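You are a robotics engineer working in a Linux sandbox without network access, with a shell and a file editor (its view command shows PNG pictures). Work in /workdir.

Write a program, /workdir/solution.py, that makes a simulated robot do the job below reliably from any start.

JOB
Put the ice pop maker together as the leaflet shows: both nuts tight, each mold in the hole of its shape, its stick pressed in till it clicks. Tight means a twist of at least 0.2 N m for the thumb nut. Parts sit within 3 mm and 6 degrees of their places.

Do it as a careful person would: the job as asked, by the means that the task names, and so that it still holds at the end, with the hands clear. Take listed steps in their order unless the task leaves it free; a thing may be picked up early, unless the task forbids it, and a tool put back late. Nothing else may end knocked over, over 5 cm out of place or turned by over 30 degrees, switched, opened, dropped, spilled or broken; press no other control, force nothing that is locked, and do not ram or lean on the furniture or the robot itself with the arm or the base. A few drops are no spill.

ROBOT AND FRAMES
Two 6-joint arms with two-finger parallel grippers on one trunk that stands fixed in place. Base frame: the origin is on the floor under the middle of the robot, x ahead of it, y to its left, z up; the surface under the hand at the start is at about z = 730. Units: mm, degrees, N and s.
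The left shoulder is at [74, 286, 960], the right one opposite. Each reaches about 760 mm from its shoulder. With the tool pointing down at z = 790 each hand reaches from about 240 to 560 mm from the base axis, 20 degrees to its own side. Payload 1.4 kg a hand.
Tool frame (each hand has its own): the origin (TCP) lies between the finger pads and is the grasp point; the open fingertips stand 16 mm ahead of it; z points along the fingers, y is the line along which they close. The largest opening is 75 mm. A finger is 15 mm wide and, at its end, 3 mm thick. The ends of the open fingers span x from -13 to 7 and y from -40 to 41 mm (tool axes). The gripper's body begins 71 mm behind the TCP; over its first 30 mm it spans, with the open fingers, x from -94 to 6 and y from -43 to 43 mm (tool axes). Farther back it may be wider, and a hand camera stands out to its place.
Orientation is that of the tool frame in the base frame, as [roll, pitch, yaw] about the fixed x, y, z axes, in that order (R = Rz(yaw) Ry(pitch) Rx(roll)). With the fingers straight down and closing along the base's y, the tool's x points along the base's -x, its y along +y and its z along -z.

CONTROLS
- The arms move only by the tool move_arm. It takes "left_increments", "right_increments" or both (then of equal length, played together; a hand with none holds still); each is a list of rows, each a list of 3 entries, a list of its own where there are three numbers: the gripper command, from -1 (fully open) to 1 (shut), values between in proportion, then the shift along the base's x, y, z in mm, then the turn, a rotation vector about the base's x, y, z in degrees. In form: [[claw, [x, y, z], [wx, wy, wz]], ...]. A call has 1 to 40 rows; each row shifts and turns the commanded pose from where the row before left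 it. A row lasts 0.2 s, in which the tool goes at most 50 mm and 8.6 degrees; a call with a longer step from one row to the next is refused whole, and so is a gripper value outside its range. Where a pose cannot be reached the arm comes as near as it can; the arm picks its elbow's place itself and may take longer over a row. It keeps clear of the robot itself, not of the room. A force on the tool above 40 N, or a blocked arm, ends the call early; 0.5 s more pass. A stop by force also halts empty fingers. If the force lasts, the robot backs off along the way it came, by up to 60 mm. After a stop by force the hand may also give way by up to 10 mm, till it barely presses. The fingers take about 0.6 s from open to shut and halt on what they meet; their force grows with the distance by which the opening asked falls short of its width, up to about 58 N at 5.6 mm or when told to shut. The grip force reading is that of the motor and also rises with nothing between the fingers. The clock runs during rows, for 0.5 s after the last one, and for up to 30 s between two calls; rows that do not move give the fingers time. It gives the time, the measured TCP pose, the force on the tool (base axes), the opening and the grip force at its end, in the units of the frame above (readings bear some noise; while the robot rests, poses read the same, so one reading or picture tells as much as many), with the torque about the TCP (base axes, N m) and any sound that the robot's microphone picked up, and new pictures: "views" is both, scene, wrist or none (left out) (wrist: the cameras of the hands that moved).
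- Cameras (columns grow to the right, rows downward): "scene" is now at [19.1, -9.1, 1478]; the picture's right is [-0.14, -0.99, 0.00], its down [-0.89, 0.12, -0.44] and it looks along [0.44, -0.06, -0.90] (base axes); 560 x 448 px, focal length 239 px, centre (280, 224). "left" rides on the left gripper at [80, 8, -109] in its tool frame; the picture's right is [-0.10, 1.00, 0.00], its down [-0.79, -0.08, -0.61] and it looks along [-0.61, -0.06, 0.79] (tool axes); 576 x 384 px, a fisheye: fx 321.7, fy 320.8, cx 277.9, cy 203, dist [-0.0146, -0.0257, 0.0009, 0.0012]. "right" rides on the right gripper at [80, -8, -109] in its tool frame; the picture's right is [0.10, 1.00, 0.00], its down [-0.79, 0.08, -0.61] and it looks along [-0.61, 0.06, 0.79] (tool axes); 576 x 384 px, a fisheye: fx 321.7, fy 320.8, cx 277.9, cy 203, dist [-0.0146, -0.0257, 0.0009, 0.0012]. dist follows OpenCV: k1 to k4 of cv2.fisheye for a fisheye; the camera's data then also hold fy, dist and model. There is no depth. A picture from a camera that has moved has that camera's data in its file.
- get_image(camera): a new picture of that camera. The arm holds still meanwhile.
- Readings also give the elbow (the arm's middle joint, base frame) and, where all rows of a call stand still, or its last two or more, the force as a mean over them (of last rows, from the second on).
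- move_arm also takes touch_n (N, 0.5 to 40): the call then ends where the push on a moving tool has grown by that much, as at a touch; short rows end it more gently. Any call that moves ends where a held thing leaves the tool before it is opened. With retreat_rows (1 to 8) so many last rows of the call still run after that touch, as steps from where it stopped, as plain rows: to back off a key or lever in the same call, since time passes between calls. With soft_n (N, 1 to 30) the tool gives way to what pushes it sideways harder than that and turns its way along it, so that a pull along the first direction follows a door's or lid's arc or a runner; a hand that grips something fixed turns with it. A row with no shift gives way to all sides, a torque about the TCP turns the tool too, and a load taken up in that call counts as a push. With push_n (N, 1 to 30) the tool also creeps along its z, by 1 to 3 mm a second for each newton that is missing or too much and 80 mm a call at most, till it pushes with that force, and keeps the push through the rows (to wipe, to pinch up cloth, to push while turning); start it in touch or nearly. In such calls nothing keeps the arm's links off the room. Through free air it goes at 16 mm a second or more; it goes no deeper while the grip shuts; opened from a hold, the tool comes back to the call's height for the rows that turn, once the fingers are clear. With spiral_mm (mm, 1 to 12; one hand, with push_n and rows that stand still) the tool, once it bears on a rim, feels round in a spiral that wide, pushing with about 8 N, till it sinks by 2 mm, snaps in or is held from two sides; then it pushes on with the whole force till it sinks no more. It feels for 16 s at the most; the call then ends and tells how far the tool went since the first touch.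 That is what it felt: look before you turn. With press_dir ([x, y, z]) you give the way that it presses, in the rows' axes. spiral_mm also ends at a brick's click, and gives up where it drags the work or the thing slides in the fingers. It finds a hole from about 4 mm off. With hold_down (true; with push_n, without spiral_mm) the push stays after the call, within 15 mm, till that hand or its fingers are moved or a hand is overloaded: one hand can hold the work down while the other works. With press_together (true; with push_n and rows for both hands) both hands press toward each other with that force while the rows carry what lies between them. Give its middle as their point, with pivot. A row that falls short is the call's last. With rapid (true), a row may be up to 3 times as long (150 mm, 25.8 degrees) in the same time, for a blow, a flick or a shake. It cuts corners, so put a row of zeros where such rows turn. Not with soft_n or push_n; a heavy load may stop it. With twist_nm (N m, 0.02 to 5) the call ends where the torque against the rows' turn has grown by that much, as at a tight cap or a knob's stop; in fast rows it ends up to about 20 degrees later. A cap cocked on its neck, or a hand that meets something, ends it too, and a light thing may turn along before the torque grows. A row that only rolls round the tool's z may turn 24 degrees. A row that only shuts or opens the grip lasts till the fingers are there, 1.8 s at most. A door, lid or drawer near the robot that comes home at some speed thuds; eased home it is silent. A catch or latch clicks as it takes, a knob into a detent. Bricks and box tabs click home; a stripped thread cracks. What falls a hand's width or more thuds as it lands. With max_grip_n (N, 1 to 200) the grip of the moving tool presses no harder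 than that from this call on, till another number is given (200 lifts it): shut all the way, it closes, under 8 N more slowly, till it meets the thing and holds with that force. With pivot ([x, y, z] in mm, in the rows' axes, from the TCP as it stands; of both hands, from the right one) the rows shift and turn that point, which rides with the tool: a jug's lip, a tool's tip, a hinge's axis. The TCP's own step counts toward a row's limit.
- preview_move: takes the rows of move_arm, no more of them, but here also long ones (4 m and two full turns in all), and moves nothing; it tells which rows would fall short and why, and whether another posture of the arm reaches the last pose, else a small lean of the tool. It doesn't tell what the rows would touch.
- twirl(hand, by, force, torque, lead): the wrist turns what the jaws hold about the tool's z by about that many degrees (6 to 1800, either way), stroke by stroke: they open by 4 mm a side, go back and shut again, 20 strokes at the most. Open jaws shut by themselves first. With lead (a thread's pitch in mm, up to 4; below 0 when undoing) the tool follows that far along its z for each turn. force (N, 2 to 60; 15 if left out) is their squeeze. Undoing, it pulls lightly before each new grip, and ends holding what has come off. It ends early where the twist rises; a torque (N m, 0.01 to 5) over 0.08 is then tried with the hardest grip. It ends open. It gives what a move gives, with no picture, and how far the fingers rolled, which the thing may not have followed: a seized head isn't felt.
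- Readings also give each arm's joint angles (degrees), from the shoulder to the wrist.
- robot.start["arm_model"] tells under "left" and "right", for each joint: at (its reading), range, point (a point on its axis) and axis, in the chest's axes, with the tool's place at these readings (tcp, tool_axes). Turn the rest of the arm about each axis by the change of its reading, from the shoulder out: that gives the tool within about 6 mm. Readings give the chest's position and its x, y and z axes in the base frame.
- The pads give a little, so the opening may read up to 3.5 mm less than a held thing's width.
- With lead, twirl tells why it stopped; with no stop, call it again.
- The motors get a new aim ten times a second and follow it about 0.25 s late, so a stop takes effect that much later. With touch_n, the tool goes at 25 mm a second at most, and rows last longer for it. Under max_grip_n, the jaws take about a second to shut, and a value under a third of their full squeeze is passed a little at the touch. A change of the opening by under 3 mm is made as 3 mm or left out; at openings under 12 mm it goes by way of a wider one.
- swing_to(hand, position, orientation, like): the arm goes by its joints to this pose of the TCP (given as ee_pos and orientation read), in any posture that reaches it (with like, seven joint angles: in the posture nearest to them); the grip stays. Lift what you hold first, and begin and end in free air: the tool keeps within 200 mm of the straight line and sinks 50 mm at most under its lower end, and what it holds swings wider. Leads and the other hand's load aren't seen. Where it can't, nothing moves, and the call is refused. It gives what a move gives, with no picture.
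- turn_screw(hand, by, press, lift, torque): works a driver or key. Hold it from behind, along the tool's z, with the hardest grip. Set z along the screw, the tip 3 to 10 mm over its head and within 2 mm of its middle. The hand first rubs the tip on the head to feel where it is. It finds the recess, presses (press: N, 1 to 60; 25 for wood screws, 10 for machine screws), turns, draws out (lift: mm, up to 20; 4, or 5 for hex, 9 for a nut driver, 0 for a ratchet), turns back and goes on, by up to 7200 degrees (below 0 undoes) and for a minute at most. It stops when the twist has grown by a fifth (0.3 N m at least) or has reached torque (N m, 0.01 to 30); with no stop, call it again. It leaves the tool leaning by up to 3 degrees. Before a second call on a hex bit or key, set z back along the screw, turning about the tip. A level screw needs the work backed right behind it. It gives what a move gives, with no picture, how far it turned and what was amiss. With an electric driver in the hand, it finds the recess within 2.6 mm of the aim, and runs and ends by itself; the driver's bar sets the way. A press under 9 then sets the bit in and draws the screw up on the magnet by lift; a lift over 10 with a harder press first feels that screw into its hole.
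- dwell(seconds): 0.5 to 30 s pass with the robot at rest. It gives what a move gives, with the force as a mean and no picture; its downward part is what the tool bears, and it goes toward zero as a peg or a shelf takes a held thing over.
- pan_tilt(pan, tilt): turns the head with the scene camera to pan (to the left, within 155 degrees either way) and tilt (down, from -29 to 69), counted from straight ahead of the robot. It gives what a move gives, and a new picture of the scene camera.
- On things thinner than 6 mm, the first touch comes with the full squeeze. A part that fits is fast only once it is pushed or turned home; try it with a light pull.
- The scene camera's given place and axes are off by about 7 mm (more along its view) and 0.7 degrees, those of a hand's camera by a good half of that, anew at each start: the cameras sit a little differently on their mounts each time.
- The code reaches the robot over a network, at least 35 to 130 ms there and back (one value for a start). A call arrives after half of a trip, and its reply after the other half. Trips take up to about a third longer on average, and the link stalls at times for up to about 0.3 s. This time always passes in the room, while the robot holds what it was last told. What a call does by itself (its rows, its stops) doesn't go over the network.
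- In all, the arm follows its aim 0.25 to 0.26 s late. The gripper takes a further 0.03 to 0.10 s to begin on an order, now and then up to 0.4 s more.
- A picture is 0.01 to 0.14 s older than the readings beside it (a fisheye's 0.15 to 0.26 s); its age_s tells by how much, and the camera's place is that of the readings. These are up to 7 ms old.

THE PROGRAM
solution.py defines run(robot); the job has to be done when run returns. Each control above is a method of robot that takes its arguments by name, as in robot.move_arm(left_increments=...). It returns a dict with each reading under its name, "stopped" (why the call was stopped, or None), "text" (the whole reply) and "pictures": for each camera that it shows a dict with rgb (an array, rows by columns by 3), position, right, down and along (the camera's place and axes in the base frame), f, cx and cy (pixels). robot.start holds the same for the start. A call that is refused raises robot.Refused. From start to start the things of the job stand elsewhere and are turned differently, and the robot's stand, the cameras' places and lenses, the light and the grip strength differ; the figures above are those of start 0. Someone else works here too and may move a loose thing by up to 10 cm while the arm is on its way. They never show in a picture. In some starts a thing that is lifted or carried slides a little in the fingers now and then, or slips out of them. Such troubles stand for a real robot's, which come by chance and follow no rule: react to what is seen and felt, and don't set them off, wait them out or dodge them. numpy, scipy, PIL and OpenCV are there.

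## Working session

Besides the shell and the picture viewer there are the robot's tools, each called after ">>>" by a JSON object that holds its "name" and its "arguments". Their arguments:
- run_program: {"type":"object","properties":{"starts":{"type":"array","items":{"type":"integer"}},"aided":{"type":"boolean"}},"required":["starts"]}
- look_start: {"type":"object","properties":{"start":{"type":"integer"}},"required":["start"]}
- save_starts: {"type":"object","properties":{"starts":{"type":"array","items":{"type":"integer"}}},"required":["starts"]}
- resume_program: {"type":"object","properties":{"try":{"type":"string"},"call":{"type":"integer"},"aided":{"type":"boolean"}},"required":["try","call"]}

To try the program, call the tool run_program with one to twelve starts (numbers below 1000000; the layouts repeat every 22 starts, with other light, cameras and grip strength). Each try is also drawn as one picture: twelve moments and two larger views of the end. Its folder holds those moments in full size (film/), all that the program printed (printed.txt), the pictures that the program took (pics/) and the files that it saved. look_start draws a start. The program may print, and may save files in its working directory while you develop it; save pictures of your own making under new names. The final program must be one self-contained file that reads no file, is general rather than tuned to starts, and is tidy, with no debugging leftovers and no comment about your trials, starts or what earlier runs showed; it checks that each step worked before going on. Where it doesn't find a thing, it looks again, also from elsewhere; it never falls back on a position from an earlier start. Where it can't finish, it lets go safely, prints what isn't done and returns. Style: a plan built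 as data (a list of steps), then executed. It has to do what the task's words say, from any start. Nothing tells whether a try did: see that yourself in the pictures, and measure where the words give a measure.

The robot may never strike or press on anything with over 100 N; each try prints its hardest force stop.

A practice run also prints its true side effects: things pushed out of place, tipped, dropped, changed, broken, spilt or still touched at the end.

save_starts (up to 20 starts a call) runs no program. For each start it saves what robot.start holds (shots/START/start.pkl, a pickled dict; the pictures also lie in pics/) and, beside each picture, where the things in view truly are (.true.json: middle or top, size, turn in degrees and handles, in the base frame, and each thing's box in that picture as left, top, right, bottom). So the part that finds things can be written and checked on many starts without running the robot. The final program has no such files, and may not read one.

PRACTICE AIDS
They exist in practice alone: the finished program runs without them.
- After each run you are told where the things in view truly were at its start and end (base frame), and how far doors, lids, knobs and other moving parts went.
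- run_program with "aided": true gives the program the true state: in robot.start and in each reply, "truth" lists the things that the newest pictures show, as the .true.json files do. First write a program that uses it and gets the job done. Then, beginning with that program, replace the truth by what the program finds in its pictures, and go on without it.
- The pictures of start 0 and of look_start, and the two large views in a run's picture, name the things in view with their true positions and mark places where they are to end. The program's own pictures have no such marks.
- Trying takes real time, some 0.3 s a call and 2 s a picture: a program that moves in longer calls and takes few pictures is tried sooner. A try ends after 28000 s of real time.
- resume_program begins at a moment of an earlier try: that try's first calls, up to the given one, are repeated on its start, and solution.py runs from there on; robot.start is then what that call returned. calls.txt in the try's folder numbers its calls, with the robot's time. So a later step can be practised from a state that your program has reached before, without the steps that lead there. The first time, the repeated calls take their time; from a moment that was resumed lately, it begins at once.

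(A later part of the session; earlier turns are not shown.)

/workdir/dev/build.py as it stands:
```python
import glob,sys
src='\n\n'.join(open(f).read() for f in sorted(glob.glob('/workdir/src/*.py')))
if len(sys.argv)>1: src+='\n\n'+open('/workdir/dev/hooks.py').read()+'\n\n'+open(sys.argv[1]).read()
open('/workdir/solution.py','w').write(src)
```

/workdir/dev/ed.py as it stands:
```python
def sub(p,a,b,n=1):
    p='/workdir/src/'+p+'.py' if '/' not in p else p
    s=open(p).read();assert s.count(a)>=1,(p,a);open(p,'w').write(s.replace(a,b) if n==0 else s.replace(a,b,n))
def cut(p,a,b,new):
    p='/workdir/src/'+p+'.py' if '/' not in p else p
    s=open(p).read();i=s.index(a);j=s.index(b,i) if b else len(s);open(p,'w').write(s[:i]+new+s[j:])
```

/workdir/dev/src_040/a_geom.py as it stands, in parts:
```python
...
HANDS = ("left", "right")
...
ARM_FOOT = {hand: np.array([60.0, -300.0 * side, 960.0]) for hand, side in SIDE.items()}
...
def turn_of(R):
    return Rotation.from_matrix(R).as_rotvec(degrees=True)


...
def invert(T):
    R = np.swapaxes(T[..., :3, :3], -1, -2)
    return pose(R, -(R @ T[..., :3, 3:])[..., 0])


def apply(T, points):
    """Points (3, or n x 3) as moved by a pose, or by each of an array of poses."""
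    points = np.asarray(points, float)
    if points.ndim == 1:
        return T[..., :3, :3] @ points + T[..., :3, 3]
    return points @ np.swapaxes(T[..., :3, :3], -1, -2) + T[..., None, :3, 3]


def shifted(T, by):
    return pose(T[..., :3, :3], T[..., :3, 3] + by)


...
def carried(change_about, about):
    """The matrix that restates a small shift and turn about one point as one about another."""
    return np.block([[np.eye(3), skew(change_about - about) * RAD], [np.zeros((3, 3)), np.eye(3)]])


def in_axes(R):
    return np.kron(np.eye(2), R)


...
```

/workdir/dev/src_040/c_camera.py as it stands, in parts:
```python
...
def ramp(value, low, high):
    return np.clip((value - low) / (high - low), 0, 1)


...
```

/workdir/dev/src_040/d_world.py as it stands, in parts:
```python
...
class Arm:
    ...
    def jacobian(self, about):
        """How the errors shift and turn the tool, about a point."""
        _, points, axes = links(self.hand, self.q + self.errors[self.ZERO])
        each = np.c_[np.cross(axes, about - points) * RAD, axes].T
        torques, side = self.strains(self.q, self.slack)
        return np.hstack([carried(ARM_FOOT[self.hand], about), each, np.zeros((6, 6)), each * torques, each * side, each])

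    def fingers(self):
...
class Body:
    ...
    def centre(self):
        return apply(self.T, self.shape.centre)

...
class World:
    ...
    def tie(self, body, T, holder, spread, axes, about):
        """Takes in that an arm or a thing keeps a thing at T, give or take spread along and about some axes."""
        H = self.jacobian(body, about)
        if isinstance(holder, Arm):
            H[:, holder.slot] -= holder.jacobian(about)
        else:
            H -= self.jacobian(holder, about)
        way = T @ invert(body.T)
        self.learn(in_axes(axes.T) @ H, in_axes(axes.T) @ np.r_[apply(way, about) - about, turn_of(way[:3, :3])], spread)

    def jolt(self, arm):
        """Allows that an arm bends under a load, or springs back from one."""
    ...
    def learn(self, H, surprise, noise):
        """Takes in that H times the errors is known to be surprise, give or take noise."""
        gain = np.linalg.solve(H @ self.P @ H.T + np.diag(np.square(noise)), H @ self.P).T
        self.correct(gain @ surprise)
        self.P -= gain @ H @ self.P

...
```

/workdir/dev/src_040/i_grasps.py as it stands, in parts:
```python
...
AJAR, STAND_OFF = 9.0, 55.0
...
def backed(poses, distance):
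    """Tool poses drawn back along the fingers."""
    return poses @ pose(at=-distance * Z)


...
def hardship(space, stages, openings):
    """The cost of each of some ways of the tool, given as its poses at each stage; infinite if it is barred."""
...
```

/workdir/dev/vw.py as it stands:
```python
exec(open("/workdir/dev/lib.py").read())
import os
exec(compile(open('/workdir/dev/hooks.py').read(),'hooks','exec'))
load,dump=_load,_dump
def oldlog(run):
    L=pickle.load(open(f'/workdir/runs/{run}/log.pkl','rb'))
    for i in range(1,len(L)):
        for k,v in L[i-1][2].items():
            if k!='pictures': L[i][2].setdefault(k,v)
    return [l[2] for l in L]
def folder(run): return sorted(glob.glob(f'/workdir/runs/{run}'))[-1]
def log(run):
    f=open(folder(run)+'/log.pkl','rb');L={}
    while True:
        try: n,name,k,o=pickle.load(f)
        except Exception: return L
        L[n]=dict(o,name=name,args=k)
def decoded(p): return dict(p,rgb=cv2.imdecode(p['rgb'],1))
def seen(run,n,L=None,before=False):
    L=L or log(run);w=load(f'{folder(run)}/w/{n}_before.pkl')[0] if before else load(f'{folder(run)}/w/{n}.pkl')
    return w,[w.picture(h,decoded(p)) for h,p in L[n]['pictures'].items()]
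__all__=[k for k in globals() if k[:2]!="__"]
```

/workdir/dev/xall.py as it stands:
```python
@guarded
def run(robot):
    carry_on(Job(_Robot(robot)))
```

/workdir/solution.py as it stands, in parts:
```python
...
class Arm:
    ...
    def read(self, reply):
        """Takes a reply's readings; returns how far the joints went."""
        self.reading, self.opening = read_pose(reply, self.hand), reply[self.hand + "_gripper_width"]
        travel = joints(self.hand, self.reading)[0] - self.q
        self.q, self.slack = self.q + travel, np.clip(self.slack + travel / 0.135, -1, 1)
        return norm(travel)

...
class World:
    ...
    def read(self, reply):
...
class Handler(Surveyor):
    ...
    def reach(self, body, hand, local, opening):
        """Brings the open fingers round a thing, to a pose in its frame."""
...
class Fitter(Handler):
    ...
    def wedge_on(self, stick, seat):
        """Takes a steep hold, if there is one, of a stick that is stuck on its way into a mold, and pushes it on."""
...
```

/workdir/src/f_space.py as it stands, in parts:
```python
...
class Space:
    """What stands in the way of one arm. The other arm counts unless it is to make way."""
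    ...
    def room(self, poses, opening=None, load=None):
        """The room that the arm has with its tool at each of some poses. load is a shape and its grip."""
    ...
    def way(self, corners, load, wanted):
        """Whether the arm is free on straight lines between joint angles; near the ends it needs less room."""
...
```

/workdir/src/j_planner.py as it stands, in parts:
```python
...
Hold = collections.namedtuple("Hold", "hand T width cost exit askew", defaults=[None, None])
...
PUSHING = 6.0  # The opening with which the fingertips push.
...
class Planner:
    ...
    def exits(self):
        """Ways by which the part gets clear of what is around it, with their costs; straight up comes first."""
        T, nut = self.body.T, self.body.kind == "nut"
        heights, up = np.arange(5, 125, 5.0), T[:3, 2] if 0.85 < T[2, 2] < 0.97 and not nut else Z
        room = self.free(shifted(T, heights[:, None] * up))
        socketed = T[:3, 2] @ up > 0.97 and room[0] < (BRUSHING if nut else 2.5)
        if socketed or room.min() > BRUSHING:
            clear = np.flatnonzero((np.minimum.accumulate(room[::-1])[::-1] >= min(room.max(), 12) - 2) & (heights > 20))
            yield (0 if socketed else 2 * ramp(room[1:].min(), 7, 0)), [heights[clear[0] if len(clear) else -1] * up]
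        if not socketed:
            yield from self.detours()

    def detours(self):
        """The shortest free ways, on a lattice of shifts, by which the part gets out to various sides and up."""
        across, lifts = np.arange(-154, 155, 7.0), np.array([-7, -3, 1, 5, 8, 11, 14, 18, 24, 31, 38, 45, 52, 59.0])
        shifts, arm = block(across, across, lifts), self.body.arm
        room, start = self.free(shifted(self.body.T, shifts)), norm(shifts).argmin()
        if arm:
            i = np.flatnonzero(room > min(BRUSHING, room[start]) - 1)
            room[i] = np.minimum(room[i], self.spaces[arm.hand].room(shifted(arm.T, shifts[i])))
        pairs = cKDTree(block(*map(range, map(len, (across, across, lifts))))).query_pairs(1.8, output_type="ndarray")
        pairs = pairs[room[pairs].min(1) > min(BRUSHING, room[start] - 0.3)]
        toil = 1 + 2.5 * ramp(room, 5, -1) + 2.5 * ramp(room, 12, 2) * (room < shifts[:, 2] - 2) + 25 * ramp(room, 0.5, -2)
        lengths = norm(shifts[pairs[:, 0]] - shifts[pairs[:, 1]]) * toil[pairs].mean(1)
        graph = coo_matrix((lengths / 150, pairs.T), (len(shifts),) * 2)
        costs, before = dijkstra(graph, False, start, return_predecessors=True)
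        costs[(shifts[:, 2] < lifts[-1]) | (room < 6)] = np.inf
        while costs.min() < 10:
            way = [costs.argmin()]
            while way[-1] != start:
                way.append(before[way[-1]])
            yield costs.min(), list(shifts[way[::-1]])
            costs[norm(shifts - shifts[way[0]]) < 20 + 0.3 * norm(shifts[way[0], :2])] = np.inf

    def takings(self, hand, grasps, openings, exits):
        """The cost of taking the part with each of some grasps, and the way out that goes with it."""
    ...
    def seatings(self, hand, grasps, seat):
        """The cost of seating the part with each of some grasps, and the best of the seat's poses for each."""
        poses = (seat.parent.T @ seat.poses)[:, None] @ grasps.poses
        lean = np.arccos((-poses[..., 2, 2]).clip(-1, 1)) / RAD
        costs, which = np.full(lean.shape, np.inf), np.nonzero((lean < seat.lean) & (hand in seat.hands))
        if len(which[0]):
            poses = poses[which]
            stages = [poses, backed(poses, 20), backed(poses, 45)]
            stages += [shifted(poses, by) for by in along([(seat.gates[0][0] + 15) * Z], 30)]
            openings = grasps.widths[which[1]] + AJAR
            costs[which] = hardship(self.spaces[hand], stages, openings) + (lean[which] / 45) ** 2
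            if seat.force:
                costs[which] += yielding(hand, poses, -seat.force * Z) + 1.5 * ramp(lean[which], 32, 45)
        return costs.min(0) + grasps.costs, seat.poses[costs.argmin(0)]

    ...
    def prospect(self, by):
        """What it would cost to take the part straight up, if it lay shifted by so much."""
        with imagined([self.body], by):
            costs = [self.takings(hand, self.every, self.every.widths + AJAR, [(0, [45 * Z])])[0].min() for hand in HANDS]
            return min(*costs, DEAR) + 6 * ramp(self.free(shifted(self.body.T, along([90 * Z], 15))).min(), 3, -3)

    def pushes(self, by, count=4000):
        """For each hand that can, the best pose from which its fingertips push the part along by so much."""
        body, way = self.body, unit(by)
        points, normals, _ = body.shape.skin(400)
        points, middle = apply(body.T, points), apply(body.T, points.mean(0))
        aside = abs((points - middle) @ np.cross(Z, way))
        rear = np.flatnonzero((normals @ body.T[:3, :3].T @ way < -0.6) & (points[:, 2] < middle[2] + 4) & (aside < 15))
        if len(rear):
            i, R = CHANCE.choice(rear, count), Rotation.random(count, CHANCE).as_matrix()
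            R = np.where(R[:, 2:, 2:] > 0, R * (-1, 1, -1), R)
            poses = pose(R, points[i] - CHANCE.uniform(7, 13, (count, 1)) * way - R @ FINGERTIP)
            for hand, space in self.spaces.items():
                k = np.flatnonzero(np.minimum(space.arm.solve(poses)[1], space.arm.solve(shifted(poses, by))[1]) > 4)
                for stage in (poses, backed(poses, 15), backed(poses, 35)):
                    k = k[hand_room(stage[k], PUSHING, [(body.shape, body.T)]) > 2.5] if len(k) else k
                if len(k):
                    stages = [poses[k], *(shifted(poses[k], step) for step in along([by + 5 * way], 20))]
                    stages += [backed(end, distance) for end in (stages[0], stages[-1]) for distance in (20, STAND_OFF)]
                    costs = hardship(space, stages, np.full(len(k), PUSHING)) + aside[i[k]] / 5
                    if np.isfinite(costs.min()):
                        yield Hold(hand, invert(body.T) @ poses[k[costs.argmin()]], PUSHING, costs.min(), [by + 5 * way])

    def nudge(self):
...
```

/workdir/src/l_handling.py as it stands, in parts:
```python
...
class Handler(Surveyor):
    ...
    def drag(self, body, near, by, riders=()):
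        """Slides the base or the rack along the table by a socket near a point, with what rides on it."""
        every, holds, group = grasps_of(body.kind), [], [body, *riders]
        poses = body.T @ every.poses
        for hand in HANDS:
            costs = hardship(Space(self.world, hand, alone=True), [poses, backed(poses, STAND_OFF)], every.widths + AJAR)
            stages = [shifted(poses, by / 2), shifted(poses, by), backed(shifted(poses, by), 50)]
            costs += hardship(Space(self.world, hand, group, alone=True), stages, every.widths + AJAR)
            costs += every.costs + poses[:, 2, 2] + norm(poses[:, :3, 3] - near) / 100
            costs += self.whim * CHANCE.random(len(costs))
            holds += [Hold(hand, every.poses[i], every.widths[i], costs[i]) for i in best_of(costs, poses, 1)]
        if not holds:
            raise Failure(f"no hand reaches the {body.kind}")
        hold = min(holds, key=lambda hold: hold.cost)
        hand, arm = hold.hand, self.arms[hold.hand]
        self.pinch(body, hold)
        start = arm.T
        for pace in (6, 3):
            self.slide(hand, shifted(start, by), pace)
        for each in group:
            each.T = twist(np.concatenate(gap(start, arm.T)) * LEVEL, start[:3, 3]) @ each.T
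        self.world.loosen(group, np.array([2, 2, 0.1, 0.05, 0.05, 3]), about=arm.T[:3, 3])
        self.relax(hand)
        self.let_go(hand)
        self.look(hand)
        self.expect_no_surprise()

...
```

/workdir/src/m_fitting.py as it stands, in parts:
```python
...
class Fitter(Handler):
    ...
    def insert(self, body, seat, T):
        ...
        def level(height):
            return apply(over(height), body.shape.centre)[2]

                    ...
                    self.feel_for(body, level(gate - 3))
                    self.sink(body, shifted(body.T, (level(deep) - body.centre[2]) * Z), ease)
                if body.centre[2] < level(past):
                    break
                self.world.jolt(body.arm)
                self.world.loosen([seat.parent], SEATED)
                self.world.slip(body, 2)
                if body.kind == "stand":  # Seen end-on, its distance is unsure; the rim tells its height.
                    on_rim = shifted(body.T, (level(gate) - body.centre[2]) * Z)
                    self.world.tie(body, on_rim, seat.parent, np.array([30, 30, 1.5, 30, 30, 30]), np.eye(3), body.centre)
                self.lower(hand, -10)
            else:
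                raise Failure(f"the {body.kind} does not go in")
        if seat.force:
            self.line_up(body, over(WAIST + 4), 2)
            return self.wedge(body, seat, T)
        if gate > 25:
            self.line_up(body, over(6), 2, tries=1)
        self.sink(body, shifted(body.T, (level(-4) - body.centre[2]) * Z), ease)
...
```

```bash
cd /workdir; sed -n 401,463p src/d_world.py; cat src/e_find.py
```

```text
        return seen

    def coloured(self, picture, body):
        """The share of a thing's visible side that has its colour in a picture."""
        points = apply(body.T, body.shape.skin(120)[0])
        points = points[self.visible(picture, points)]
        if len(points) < 12:
            return 1.0
        least, drop = COLOURS[body.shape.colour][1:]
        values = feature(body.shape.colour, sample(picture.rgb, picture.pixels(points)[None]))
        return (values > least - drop / 3).mean()

    def watch(self, pictures):
        """Follows things that have shifted a little, and casts doubt on those that are gone."""
        for _ in range(2):
            evidence = sum(body.evidence for body in self.built())
            if evidence > 60 and sum(body.support * body.evidence for body in self.built()) < 0.5 * evidence:
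                self.shake(6)
                self.fit(pictures, [self.one("base")] + self.built())
        for body in self.bodies:
            part = body.kind in PARTS
            if body.kind in FIXTURES or body.evidence < (25 if part else 150) or body.support > 0.35:
                continue
            if not body.arm:
                self.refit(pictures, body)
            if part and body.support < 0.3 and (body.evidence > 45 or body.arm):
                body.doubted |= min(self.coloured(picture, body) for picture in pictures) < 0.6
            body.doubted |= body.support < 0.15 and not part

    def turn_up(self, pictures, nut):
        """Turns a nut's model over if the pictures show its bore on top; tells whether it did."""
        for picture in pictures:
            eye = apply(invert(nut.T), picture.T[:3, 3])
            under = eye[2] < NUT_TOP / 2
            height = 0 if under else NUT_TOP
            points = apply(nut.T, np.vstack([ring(2 * r, 2 * r, r, height) for r in (1, 3, 8)]))
            pixels_a_mm = abs(eye[2] - height) / (eye @ eye) * picture.focal[0]
            if pixels_a_mm > 0.35 and self.visible(picture, points).all():
                middle, inner, outer = sample(picture.rgb, picture.pixels(points)[None])[0, :, 2].reshape(3, -1)
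                dark = min(middle.min(), inner.min()) < 0.62 * np.median(outer)
                nut.bore += pixels_a_mm * (3 if dark else -1) * (1 if under else -1)
        if nut.bore < 0:
            self.put(nut, nut.T @ pose(rot(X, 180), NUT_TOP * Z), np.array([1, 1, 1, 2, 2, 2.0]), nut.arm)
            nut.bore *= -1
            return True
        return False


def anneal(all_edges, blocks, S, already):
    """Matches edges ever more strictly. S is the covariance of their shifts, already what was applied."""
    shift, strength, drive = np.zeros(len(S)), np.zeros_like(S), np.zeros(len(S))
    for share in np.linspace(0, 1, 9):
        supports = []
        for edges, k in zip(all_edges, blocks):
            J, spread = edges.jacobian, (0.55 * edges.reach) ** (1 - share) * 0.7 ** share
            found, weights = edges.match(J @ shift[k], spread)
            supports.append((weights.sum(), edges.weights.sum()))
            weights = weights * ramp(weights.sum() / edges.weights.sum(), 0.15, 0.5) / spread ** 2
            strength[k, k] = J.T @ (J * weights[:, None])
            drive[k] = J.T @ (weights * found) + strength[k, k] @ already[k]
        pull = np.linalg.solve(np.eye(len(S)) + strength @ S, drive)
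        shift = S @ pull - already
    return pull, strength, supports
# ------------------------------------------------------------------ finding things

CHANCE = np.random.default_rng(0)
VIVID = ("red", "green", "yellow", "blue")
LEANS = {"stick": (0, 104, 116), "mold": (0, 83, 180), "stand": (0, 90), "nut": (0, 90), "plate": (0,)}


def family(kind):
    return kind.split()[-1]


def spun(T, changes, about):
    """Poses that are shifted and turned in the base's axes, each about a point of its own frame."""
    R = Rotation.from_rotvec(changes[:, 3:], degrees=True).as_matrix() @ T[..., :3, :3]
    return pose(R, apply(T, about) + changes[:, :3] - R @ about)


class Sheet:
    """A picture, and what the known things explain of it."""

    def __init__(self, picture, table):
        self.picture = picture
        height, width = picture.cover.shape
        pixels = np.mgrid[0:width:2, 0:height:2].T.reshape(-1, 2) + 0.5
        self.rays, self.size = picture.rays(pixels).astype(np.float32), (width, height)
        self.depth, self.owner = np.full(len(pixels), FAR), np.full(len(pixels), "", object)
        self.open = picture.shows(np.mgrid[0:width, 0:height].T, 0)
        ground = picture.at_height(pixels, TABLE)
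        self.off_table = self.whole(((ground[:, :2] < table[0]) | (ground[:, :2] > table[1])).any(1))
        self.pixel_area = self.whole(norm(ground - picture.T[:3, 3]) / picture.focal[0]) ** 2
        smooth = cv2.GaussianBlur(picture.rgb, (0, 0), 0.7)
        above = {colour: feature(colour, smooth) - least for colour, (_, least, _) in COLOURS.items()}
        if picture.name == "scene":
            brown = (self.off_table == 0) & self.open & (smooth[..., 0] > 1.3 * smooth[..., 2])
            above["wood"] -= np.median(above["wood"][brown]) + 0.022 if brown.any() else 0
        looks = {colour: ramp(above[colour], -drop / 3, drop / 3) for colour, (_, _, drop) in COLOURS.items()}
        looks["sky"] *= 1 - looks["blue"]
        looks["wood"] *= 1 - np.maximum(looks["yellow"], looks["green"])
        self.looks = {colour: np.uint8(255 * share) for colour, share in looks.items()}

    def whole(self, coarse):
        coarse = coarse.reshape(self.size[1] // 2, -1).astype(np.float32)
        return cv2.resize(coarse, self.size, interpolation=cv2.INTER_NEAREST)

    def paint(self, shape, T):
        depth = depth_of(shape, T, self.picture.T[:3, 3], self.rays)
        self.owner[depth < self.depth] = shape.colour
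        self.depth = np.minimum(self.depth, depth)

    def tune(self, kind):
        """Rates each pixel for a thing of that kind: +1 if it calls for one, -1 if it rules one out."""
        colour = SHAPES[kind].colour
        hiding = VIVID + ("white",) * (colour == "wood")
        looks = {each: self.looks[each] / np.float32(255) for each in (colour, *hiding)}
        unexplained = {each: looks[each] * (1 - cv2.dilate(self.whole(self.owner == each), np.ones((5, 5))))
                       for each in looks}
        other = np.max([unexplained[each] * (each != colour) for each in unexplained], 0)
        if kind == "stand":
            patches = cv2.connectedComponents((unexplained[colour] * self.open > 0.3).astype(np.uint8))[1]
            areas = np.bincount(patches.ravel(), (self.pixel_area * (1 + 20 * self.off_table)).ravel())
            unexplained[colour] *= areas[patches] < 20000
        elif colour == "white":
            unexplained[colour] *= 1 - self.off_table * (self.whole(self.owner == "") > 0)
        rating = (unexplained[colour] - (1 - looks[colour]) * (1 - other)) * self.open
        self.layers = np.dstack([rating, np.minimum(self.whole(self.depth) + 5, self.picture.cover)])

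    def rate(self, points):
        """The rating at points (rows x columns x 3), zero where they are hidden."""
        layers = sample(self.layers, self.picture.pixels(points).clip(-9, 999))
        return layers[..., 0] * (layers[..., 1] > norm(points - self.picture.T[:3, 3].astype(points.dtype)))


class Finder:
    """Looks in pictures for poses at which a thing covers the pixels of its colour that nothing else explains."""

    def __init__(self, world, pictures, without=()):
        self.world, self.pictures = world, pictures
        self.sheets = [Sheet(picture, world.table) for picture in pictures]
        for body in world.bodies:
            if body not in without:
                self.paint(body)

    def paint(self, body):
        for sheet in self.sheets:
            sheet.paint(body.shape, body.T)

    def tune(self, kind):
        for sheet in self.sheets:
            sheet.tune(kind)

    def score(self, shape, poses, count=120):
        """For each pose, the area that speaks for it less that against it, and all of the area that speaks."""
        skin, normals, area = shape.skin(count)
        poses = poses.astype(np.float32)
        points = skin.astype(np.float32) @ poses[:, :3, :3].transpose(0, 2, 1) + poses[:, None, :3, 3]
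        centres = apply(poses, shape.centre)
        total, speaking = np.zeros((2, len(poses)))
        for sheet in self.sheets:
            to_eye = sheet.picture.T[:3, 3] - centres
            i = np.flatnonzero(unit(to_eye) @ sheet.picture.T[:3, 2] < -0.4)
            if len(i):
                facing = ((unit(to_eye[i])[:, None] @ poses[i, :3, :3])[:, 0] @ normals.T).clip(0)
                rating = sheet.rate(points[i]) * facing
                weight = area * np.minimum(sheet.picture.focal[0] / norm(to_eye[i]), 1) ** 2
                total[i] += weight * rating.sum(1)
                speaking[i] += weight * abs(rating).sum(1)
        sunk = np.maximum(TABLE - 3 - points[..., 2].min(1), 0)
        return total - sunk * speaking / 20, speaking

    def climb(self, shape, poses, spread, count=120, tumble=True):
        """The best pose near any of the given ones, by random steps that grow finer."""
        scores = self.score(shape, poses, count)[0]
        for kept, tries, rounds, scale in ((150, 1, 7, 1.0), (40, 3, 8, 0.7), (10, 10, 8, 0.4), (2, 40, 6, 0.2)):
            best = np.argsort(-scores)[:kept]
            poses, scores = poses[best], scores[best]
            for _ in range(rounds):
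                trial = np.repeat(poses, tries, 0)
                steps = CHANCE.normal(size=(len(trial), 6)) * spread * scale * CHANCE.uniform(0.2, 1, (len(trial), 1))
                trial = spun(trial, steps, shape.centre)
                if tumble:
                    rolls = CHANCE.uniform(0, 180, len(trial)) * (CHANCE.random(len(trial)) < 0.3)
                    trial = trial @ pose(rot(Z, rolls))
                rated = self.score(shape, trial, count)[0].reshape(-1, tries)
                pick = rated.argmax(1) + tries * np.arange(len(poses))
                better = rated.max(1) > scores
                poses[better], scores[better] = trial[pick[better]], rated.max(1)[better]
        T = poses[scores.argmax()]
        total, speaking = self.score(shape, T[None], count)
        return T, total[0], total[0] / max(speaking[0], 1)

    def level(self, kind, around, reach, turns=15):
        """A thing that lies level, within reach of the given pose."""
        self.tune(kind)
        changes = CHANCE.uniform(-1, 1, (1500, 6)) * np.r_[np.broadcast_to(reach, 2), 0, 0, 0, turns]
        shape = SHAPES[kind]
        return self.climb(shape, spun(around, changes, shape.centre), LEVEL * (20, 20, 0, 0, 0, 4), 300, False)

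    def spots(self, low, high, count, tried):
        """Points in a box, away from those tried, at which the pictures agree on an unexplained thing."""
        spots = [np.zeros((0, 3))]
        for sheet in self.sheets:
            pixels = np.argwhere(sheet.layers[..., 0] > 0.6)[:, ::-1]
            if len(pixels):
                pixels = pixels[CHANCE.integers(len(pixels), size=30000 // len(self.sheets))]
                spots.append(sheet.picture.at_height(pixels, CHANCE.uniform(low[2], high[2], len(pixels))))
        spots = np.vstack(spots)
        spots = spots[((spots > low) & (spots < high)).all(1)]
        for point in tried:
            spots = spots[norm(spots - point) > 40]
        if len(spots) < 10:
            return None
        votes = np.array([sheet.rate(spots[None])[0] for sheet in self.sheets])
        votes = np.minimum(votes.clip(0).sum(0), 3) + 1.5 * votes.clip(None, 0).sum(0)
        odds = np.exp(3 * (votes - votes.max()))
        return spots[CHANCE.choice(len(spots), count, p=odds / odds.sum())]

    def judge(self, kind, T):
        """Fits a pose to the edges. Gives the pose, and a merit that is zero unless the thing is there."""
        trial = self.world.add(kind, T, np.array([2, 2, 2, 3, 3, 5.0]))
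        self.world.fit(self.pictures, [trial], current=False)
        self.world.remove(trial)
        total, speaking = self.score(trial.shape, trial.T[None], 400)
        coloured = total[0] > max(0.45 * speaking[0], 100)
        support, evidence, share = (0.52, 80, -0.6) if kind == "stand" else (0.6, 150, 0.2)
        outlined = trial.support > support and trial.evidence > evidence and total[0] > share * speaking[0]
        new = all(norm(body.centre - trial.centre) > 12 for body in self.world.all(kind))
        there = new and trial.support > 0.45 and trial.evidence > 14 and (coloured or outlined)
        return trial.T, max(total[0], 100) * trial.support * there

    def loose(self, kind, low, high, count=1500):
        """The best pose of a part within a box, standing or lying, and its merit."""
        shape, found, tried = SHAPES[kind], [(None, 0.0)], []
        rolls = {"round stick": (0, 45, 90, 135), "square stick": (0, 90), "plate": (0, 90)}.get(kind, (0,))
        for _ in range(3):
            spots = self.spots(low, high, count, tried)
            if spots is None or any(merit for _, merit in found):
                break
            for lean in LEANS[family(kind)]:
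                R = rot(Z, CHANCE.uniform(0, 360, count)) @ rot(Y, lean) @ rot(Z, 90 * CHANCE.integers(2, size=count))
                skin = shape.skin(120)[0][CHANCE.integers(120, size=count)]
                poses = pose(R, spots - (R @ skin[..., None])[..., 0])
                T, _, share = self.climb(shape, poses, np.array([8, 8, 8, 5, 5, 18.0]))
                tried.append(apply(T, shape.centre))
                if share > 0.3:
                    found += [self.judge(kind, T @ pose(rot(Z, roll))) for roll in rolls]
        return max(found, key=lambda each: each[1])
```

```bash
cd /workdir/dev; cat > /tmp/e3.py <<'EOF'
from ed import *
sub('d_world','''        return np.hstack([carried(ARM_FOOT[self.hand], about), each, np.zeros((6, 6)), each * torques, each * side, each])
''','''        foot = carried(ARM_FOOT[self.hand], about)
        return np.hstack([foot, each, np.zeros((6, 6)), each * torques, each * side, each])
''')
sub('d_world','''        way = T @ invert(body.T)
        self.learn(in_axes(axes.T) @ H, in_axes(axes.T) @ np.r_[apply(way, about) - about, turn_of(way[:3, :3])], spread)
''','''        way = T @ invert(body.T)
        surprise = np.r_[apply(way, about) - about, turn_of(way[:3, :3])]
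        self.learn(in_axes(axes.T) @ H, in_axes(axes.T) @ surprise, spread)
''')
sub('j_planner','''            clear = np.flatnonzero((np.minimum.accumulate(room[::-1])[::-1] >= min(room.max(), 12) - 2) & (heights > 20))
''','''            from_there = np.minimum.accumulate(room[::-1])[::-1]
            clear = np.flatnonzero((from_there >= min(room.max(), 12) - 2) & (heights > 20))
''')
sub('j_planner','''        toil = 1 + 2.5 * ramp(room, 5, -1) + 2.5 * ramp(room, 12, 2) * (room < shifts[:, 2] - 2) + 25 * ramp(room, 0.5, -2)
''','''        toil = 1 + 2.5 * ramp(room, 5, -1) + 25 * ramp(room, 0.5, -2)
        toil += 2.5 * ramp(room, 12, 2) * (room < shifts[:, 2] - 2)
''')
sub('j_planner','''            costs = [self.takings(hand, self.every, self.every.widths + AJAR, [(0, [45 * Z])])[0].min() for hand in HANDS]
''','''            every, exits = self.every, [(0, [45 * Z])]
            costs = [self.takings(hand, every, every.widths + AJAR, exits)[0].min() for hand in HANDS]
''')
sub('j_planner','''                        yield Hold(hand, invert(body.T) @ poses[k[costs.argmin()]], PUSHING, costs.min(), [by + 5 * way])
''','''                        local = invert(body.T) @ poses[k[costs.argmin()]]
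                        yield Hold(hand, local, PUSHING, costs.min(), [by + 5 * way])
''')
sub('l_handling','''        poses = body.T @ every.poses
        for hand in HANDS:
            costs = hardship(Space(self.world, hand, alone=True), [poses, backed(poses, STAND_OFF)], every.widths + AJAR)
''','''        poses, openings = body.T @ every.poses, every.widths + AJAR
        for hand in HANDS:
            costs = hardship(Space(self.world, hand, alone=True), [poses, backed(poses, STAND_OFF)], openings)
''')
sub('l_handling','stages, every.widths + AJAR)\n            costs += every.costs + poses','stages, openings)\n            costs += every.costs + poses')
sub('m_fitting','''                    on_rim = shifted(body.T, (level(gate) - body.centre[2]) * Z)
                    self.world.tie(body, on_rim, seat.parent, np.array([30, 30, 1.5, 30, 30, 30]), np.eye(3), body.centre)
''','''                    on_rim, spread = shifted(body.T, (level(gate) - body.centre[2]) * Z), (30, 30, 1.5, 30, 30, 30)
                    self.world.tie(body, on_rim, seat.parent, spread, np.eye(3), body.centre)
''')
EOF
PYTHONPATH=. python3 /tmp/e3.py; awk 'length>120{print FILENAME":"FNR": "length}' ../src/*.py; cd ..; for r in 48 58 60; do echo "-- $r"; grep -B7 -E "attempt [0-9]+:" runs/040_start$r/out.txt | cut -c1-160 | head -24; done
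```

```text
-- 48
  [232] tighten -> True
== [235] t=527.1 cpu=63 screw left nut #0
  [235] pinch nut at [ 542. -360.  748.] right w25 z11 t13 c2.1 askew exit [ 0.  0. 75.]
  [245] pinch -> opening 26.2
  [0] way_out (12, array([  0., -14.,  59.]))
  [261] take -> sup 0.82/35 off plan [-1.9  0.1  1.6 -4.8  4.9 -1. ]
  [261] put_down nut [444.  50. 825.] [0. 0. 1.]
screw left nut, attempt 1: the right hand finds no free way
-- 58
  [179] insert t13
  [190] feel_for -> -1.0 [-0.2, 0.2, -1.0]
  [191] insert -> [2.1 3.7 0.6]
  [195] set_in -> [0.5 0.  0.3] sup 0.78/77
== [195] t=450.2 cpu=190 place top plate #0
  [195] pinch plate at [440. 414. 761.] left w12 z16 t15 c1.1 exit [ 0.  0. 75.]
  [198] low ['round mold 0.04/77?']
place top plate, attempt 1: the round mold is not where it was
-- 60
  [490] insert t45
  [501] feel_for -> 3.1 [1.0, -2.4, 3.6]
  [515] feel_for -> 3.1 [0.7, -2.4, 4.4]
  [527] feel_for -> 3.5 [0.6, -2.4, 4.9]
  [540] feel_for -> 3.2 [0.8, -1.6, 3.3]
  [555] feel_for -> 1.9 [1.0, -2.9, 3.8]
  [567] feel_for -> 3.6 [0.7, -1.9, 2.6]
place near flat mold, attempt 1: the flat mold does not go in
--
  [838] insert -> [0.8 1.8 0.1]
  [842] set_in -> [0.8 2.1 0.6] sup 0.78/77
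  [842] pressing -> right t15 w27.0
  [854] heard: snap [[-3.0, 0.1, 20.7]]
  [855] drive -> round stick depth 16 force 21 clicked True
  [857] press_home -> [0.1 0.2 0.6]
== [857] t=1695.9 cpu=198 plug near square stick #0
plug near square stick, attempt 1: other things lie in the way of the rack
== [857] t=1695.9 cpu=230 plug near square stick #1
plug near square stick, attempt 2: other things lie in the way of the rack
```

```bash
cd /workdir/dev; grep -A24 "place near flat mold #0" ../runs/040_start60/out.txt | cut -c1-150 | grep -v feel_for; python3 t97.py 040_start60 488-570 "flat mold" 2>&1 | cut -c1-170 | head -24; cat t97.py | head -20
```

```text
== [480] t=1008.1 cpu=105 place near flat mold #0
  [480] pinch flat mold at [579.  55. 783.] right w26 z88 t45 c0.3 exit [ 0.  0. 25.]
  [487] pinch -> opening 25.4
  [490] take -> sup 0.70/126 off plan [ 1.3 -0.  -2.2 -0.4  0.3 -0.1]
  [490] insert t45
place near flat mold, attempt 1: the flat mold does not go in
== [569] t=1189.9 cpu=111 place near flat mold #1
  [569] put_down flat mold [411.  49. 738.] [0. 0. 1.]
  [580] put_down -> flat mold [413.   52.4 782.4] z[0.01 0.   1.  ] x[-0.98 -0.2   0.01] sup 0.86/131
  [580] pinch flat mold at [413.  52. 782.] right w26 z88 t29 c0.1 exit [ 0.  0. 25.]
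  [588] pinch -> opening 25.4
  [591] take -> sup 0.69/141 off plan [ 0.2 -0.4 -0.   0.   0.3 -0. ]
  [591] insert t30
  [604] insert -> [ 1.  -0.3  0.1]
  [608] set_in -> [0.5 0.3 0.3] sup 0.88/131
== [608] t=1251.6 cpu=117 plug far round stick #0
  [608] pinch round stick at [ 490. -363.  800.] right w11 z82 t15 c0.2 exit [ 0.  0. 70.]
  [618] pinch -> opening 11.2
  [623] take -> sup 0.67/64 off plan [-0.8 -0.1  1.5  0.2  0.1  0.3]
490  flat mold* [-2.1 17.1 -0.3] y0.3 0.70/126 |
492  flat mold [-0.1 16.7  0.6] y0.3 0.77/68 | flat mold* [-0.1 11.2  3.6] y0.3 0.54/114 |
506  flat mold [-0.2 16.7  0.5] y0.3 0.77/65 | flat mold* [-0.9 12.   2.5] y0.2 0.54/113 |
519  flat mold [-0.1 16.7  0.5] y0.3 0.76/65 | flat mold* [-0.8 11.6  2.7] y0.1 0.56/109 |
532  flat mold [-0.2 16.7  0.5] y0.3 0.78/65 | flat mold* [-0.7 10.8  2.5] y0.3 0.55/108 |
547  flat mold [-0.2 16.7  0.4] y0.4 0.77/65 | flat mold* [-0.4 11.7  3.1] y0.9 0.57/114 |
558  flat mold [-0.2 16.7  0.4] y0.4 0.76/65 | flat mold* [-0.4 11.6  2.4] y0.5 0.56/109 |
# t97.py RUN a-b kind:truthname ... : estimate minus truth at each look
from vw import *
run=sys.argv[1];L=log(run);a,b=map(int,sys.argv[2].split('-'))
for n in range(a,b+1):
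    if not os.path.exists(f'{folder(run)}/w/{n}.pkl'): continue
    w=load(f'{folder(run)}/w/{n}.pkl');s=''
    for k in sys.argv[3:]:
        k,_,name=k.partition(':')
        for x in w.all(k):
            t=min([t for t in L[n].get('truth',[]) if (name or k.split()[-1]) in t['name']],key=lambda t:norm(t['centre']-x.centre),default=None)
            if t and (x.arm or x.evidence>15): s+=f" {x.kind}{'*' if x.arm else ''} {(x.centre-t['centre']).round(1)} y{(azimuth(x.T[:3,0])-t['yaw']+45)%90-45:.1f} {x.support:.2f}/{x.evidence:.0f} |"
    print(n,s)
```

```bash
sleep 570; cut -c1-190 /tmp/d1.txt /tmp/d2.txt
```

```text
layout 0
  plug near round stick: rw44t5c6.4A over lw11t90c0.7 >roun t15 Plt20 (27s) | 
  LEFT [] cpu 232 sim 879
layout 1
  LEFT [] cpu 66 sim 764
layout 2
  LEFT [] cpu 158 sim 793
layout 3
layout 9
  screw left nut: rw25t29c6.7A shelf lw25t0c1.3 sweep58 (34s) | 
  LEFT [] cpu 118 sim 768
layout 10
  LEFT [] cpu 97 sim 772
layout 11
  plug near round stick: rw3t32c6.6A over lw11t61c0.4 >roun t15 Plt20 (21s) | 
  LEFT [] cpu 118 sim 796
layout 13
  LEFT [] cpu 104 sim 800
layout 14
```

```bash
pgrep -af dry.py; cut -c1-190 /tmp/d1.txt /tmp/d2.txt; cd /workdir; awk 'length>120{print FILENAME":"FNR": "length}' src/*.py
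```

```text
layout 0
  plug near round stick: rw44t5c6.4A over lw11t90c0.7 >roun t15 Plt20 (27s) | 
  LEFT [] cpu 232 sim 879
layout 1
  LEFT [] cpu 66 sim 764
layout 2
  LEFT [] cpu 158 sim 793
layout 3
  LEFT [] cpu 190 sim 872
layout 4
  LEFT [] cpu 107 sim 791
layout 5
layout 9
  screw left nut: rw25t29c6.7A shelf lw25t0c1.3 sweep58 (34s) | 
  LEFT [] cpu 118 sim 768
layout 10
  LEFT [] cpu 97 sim 772
layout 11
  plug near round stick: rw3t32c6.6A over lw11t61c0.4 >roun t15 Plt20 (21s) | 
  LEFT [] cpu 118 sim 796
layout 13
  LEFT [] cpu 104 sim 800
layout 14
  stand up sticks: lw3t29c16.9A over rw11t58c0.1 >rack t15 (286s) | 
  plug far flat stick: rw52t46c6.8 >flat t45 Plt15 (17s) | 
  LEFT [] cpu 418 sim 919
layout 15
```

```bash
for i in $(seq 56); do pgrep -f dry.py >/dev/null || break; sleep 10; done; cut -c1-190 /tmp/d1.txt | sed -n '/layout 5/,$p'; cut -c1-190 /tmp/d2.txt | sed -n '/layout 15/,$p'
```

```text
layout 5
  LEFT [] cpu 157 sim 809
layout 6
  screw left nut: Nrc1.5 (41s) | ['the nut had to be pushed into the open']
  LEFT [] cpu 147 sim 789
layout 7
  LEFT [] cpu 121 sim 816
layout 8
  LEFT [] cpu 134 sim 867
layout 15
  plug near flat stick: rw10t8c6.5A over lw10t54c0.7 over rw11t64c0.8 >flat t15 Prt20 (41s) | 
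  LEFT [] cpu 148 sim 777
layout 17
  LEFT [] cpu 274 sim 870
layout 19
  LEFT [] cpu 161 sim 835
layout 20
```

```bash
cd /workdir; sleep 45; tail -3 /tmp/d2.txt | cut -c1-190; pgrep -f dry.py; for b in 028 030 032 035 036 037 038 039 040; do echo -n "$b: "; for d in runs/${b}_start*; do n=${d##*start}; echo -n "$n($((n%22))) "; done; echo; done; df -h /workdir | tail -1; free -m | head -2; cd dev; python3 build.py /workdir/dev/xall.py; python3 -c "import ast;ast.parse(open('/workdir/solution.py').read())"
```

```text
  LEFT [] cpu 161 sim 835
layout 20
  plug near round stick: rw3t43c6.3A over lw11t89c0.3 >roun t15 Prt20 (27s) | 
12462
028: 1(1) 18(18) 2(2) 3(3) 5(5) 
030: 10(10) 11(11) 16(16) 20(20) 7(7) 8(8) 
032: 0(0) 25(3) 36(14) 38(16) 4(4) 6(6) 
035: 31(9) 34(12) 35(13) 43(21) 45(1) 47(3) 
036: 37(15) 39(17) 41(19) 56(12) 67(1) 69(3) 
037: 41(19) 67(1) 69(3) 
038: 24(2) 26(4) 27(5) 28(6) 29(7) 30(8) 32(10) 33(11) 40(18) 42(20) 
039: 30(8) 
040: 44(0) 48(4) 49(5) 53(9) 54(10) 55(11) 57(13) 58(14) 60(16) 62(18) 65(21) 78(12) 
/dev/vda        252G   13G   69G  16% /
               total        used        free      shared  buff/cache   available
Mem:            3984         480        3312          13         468        3504
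```

```bash
for i in $(seq 20); do pgrep -f dry.py >/dev/null || break; sleep 5; done; tail -2 /tmp/d2.txt | cut -c1-190
```

```text
  plug near round stick: rw3t43c6.3A over lw11t89c0.3 >roun t15 Prt20 (27s) | 
  LEFT [] cpu 178 sim 831
```

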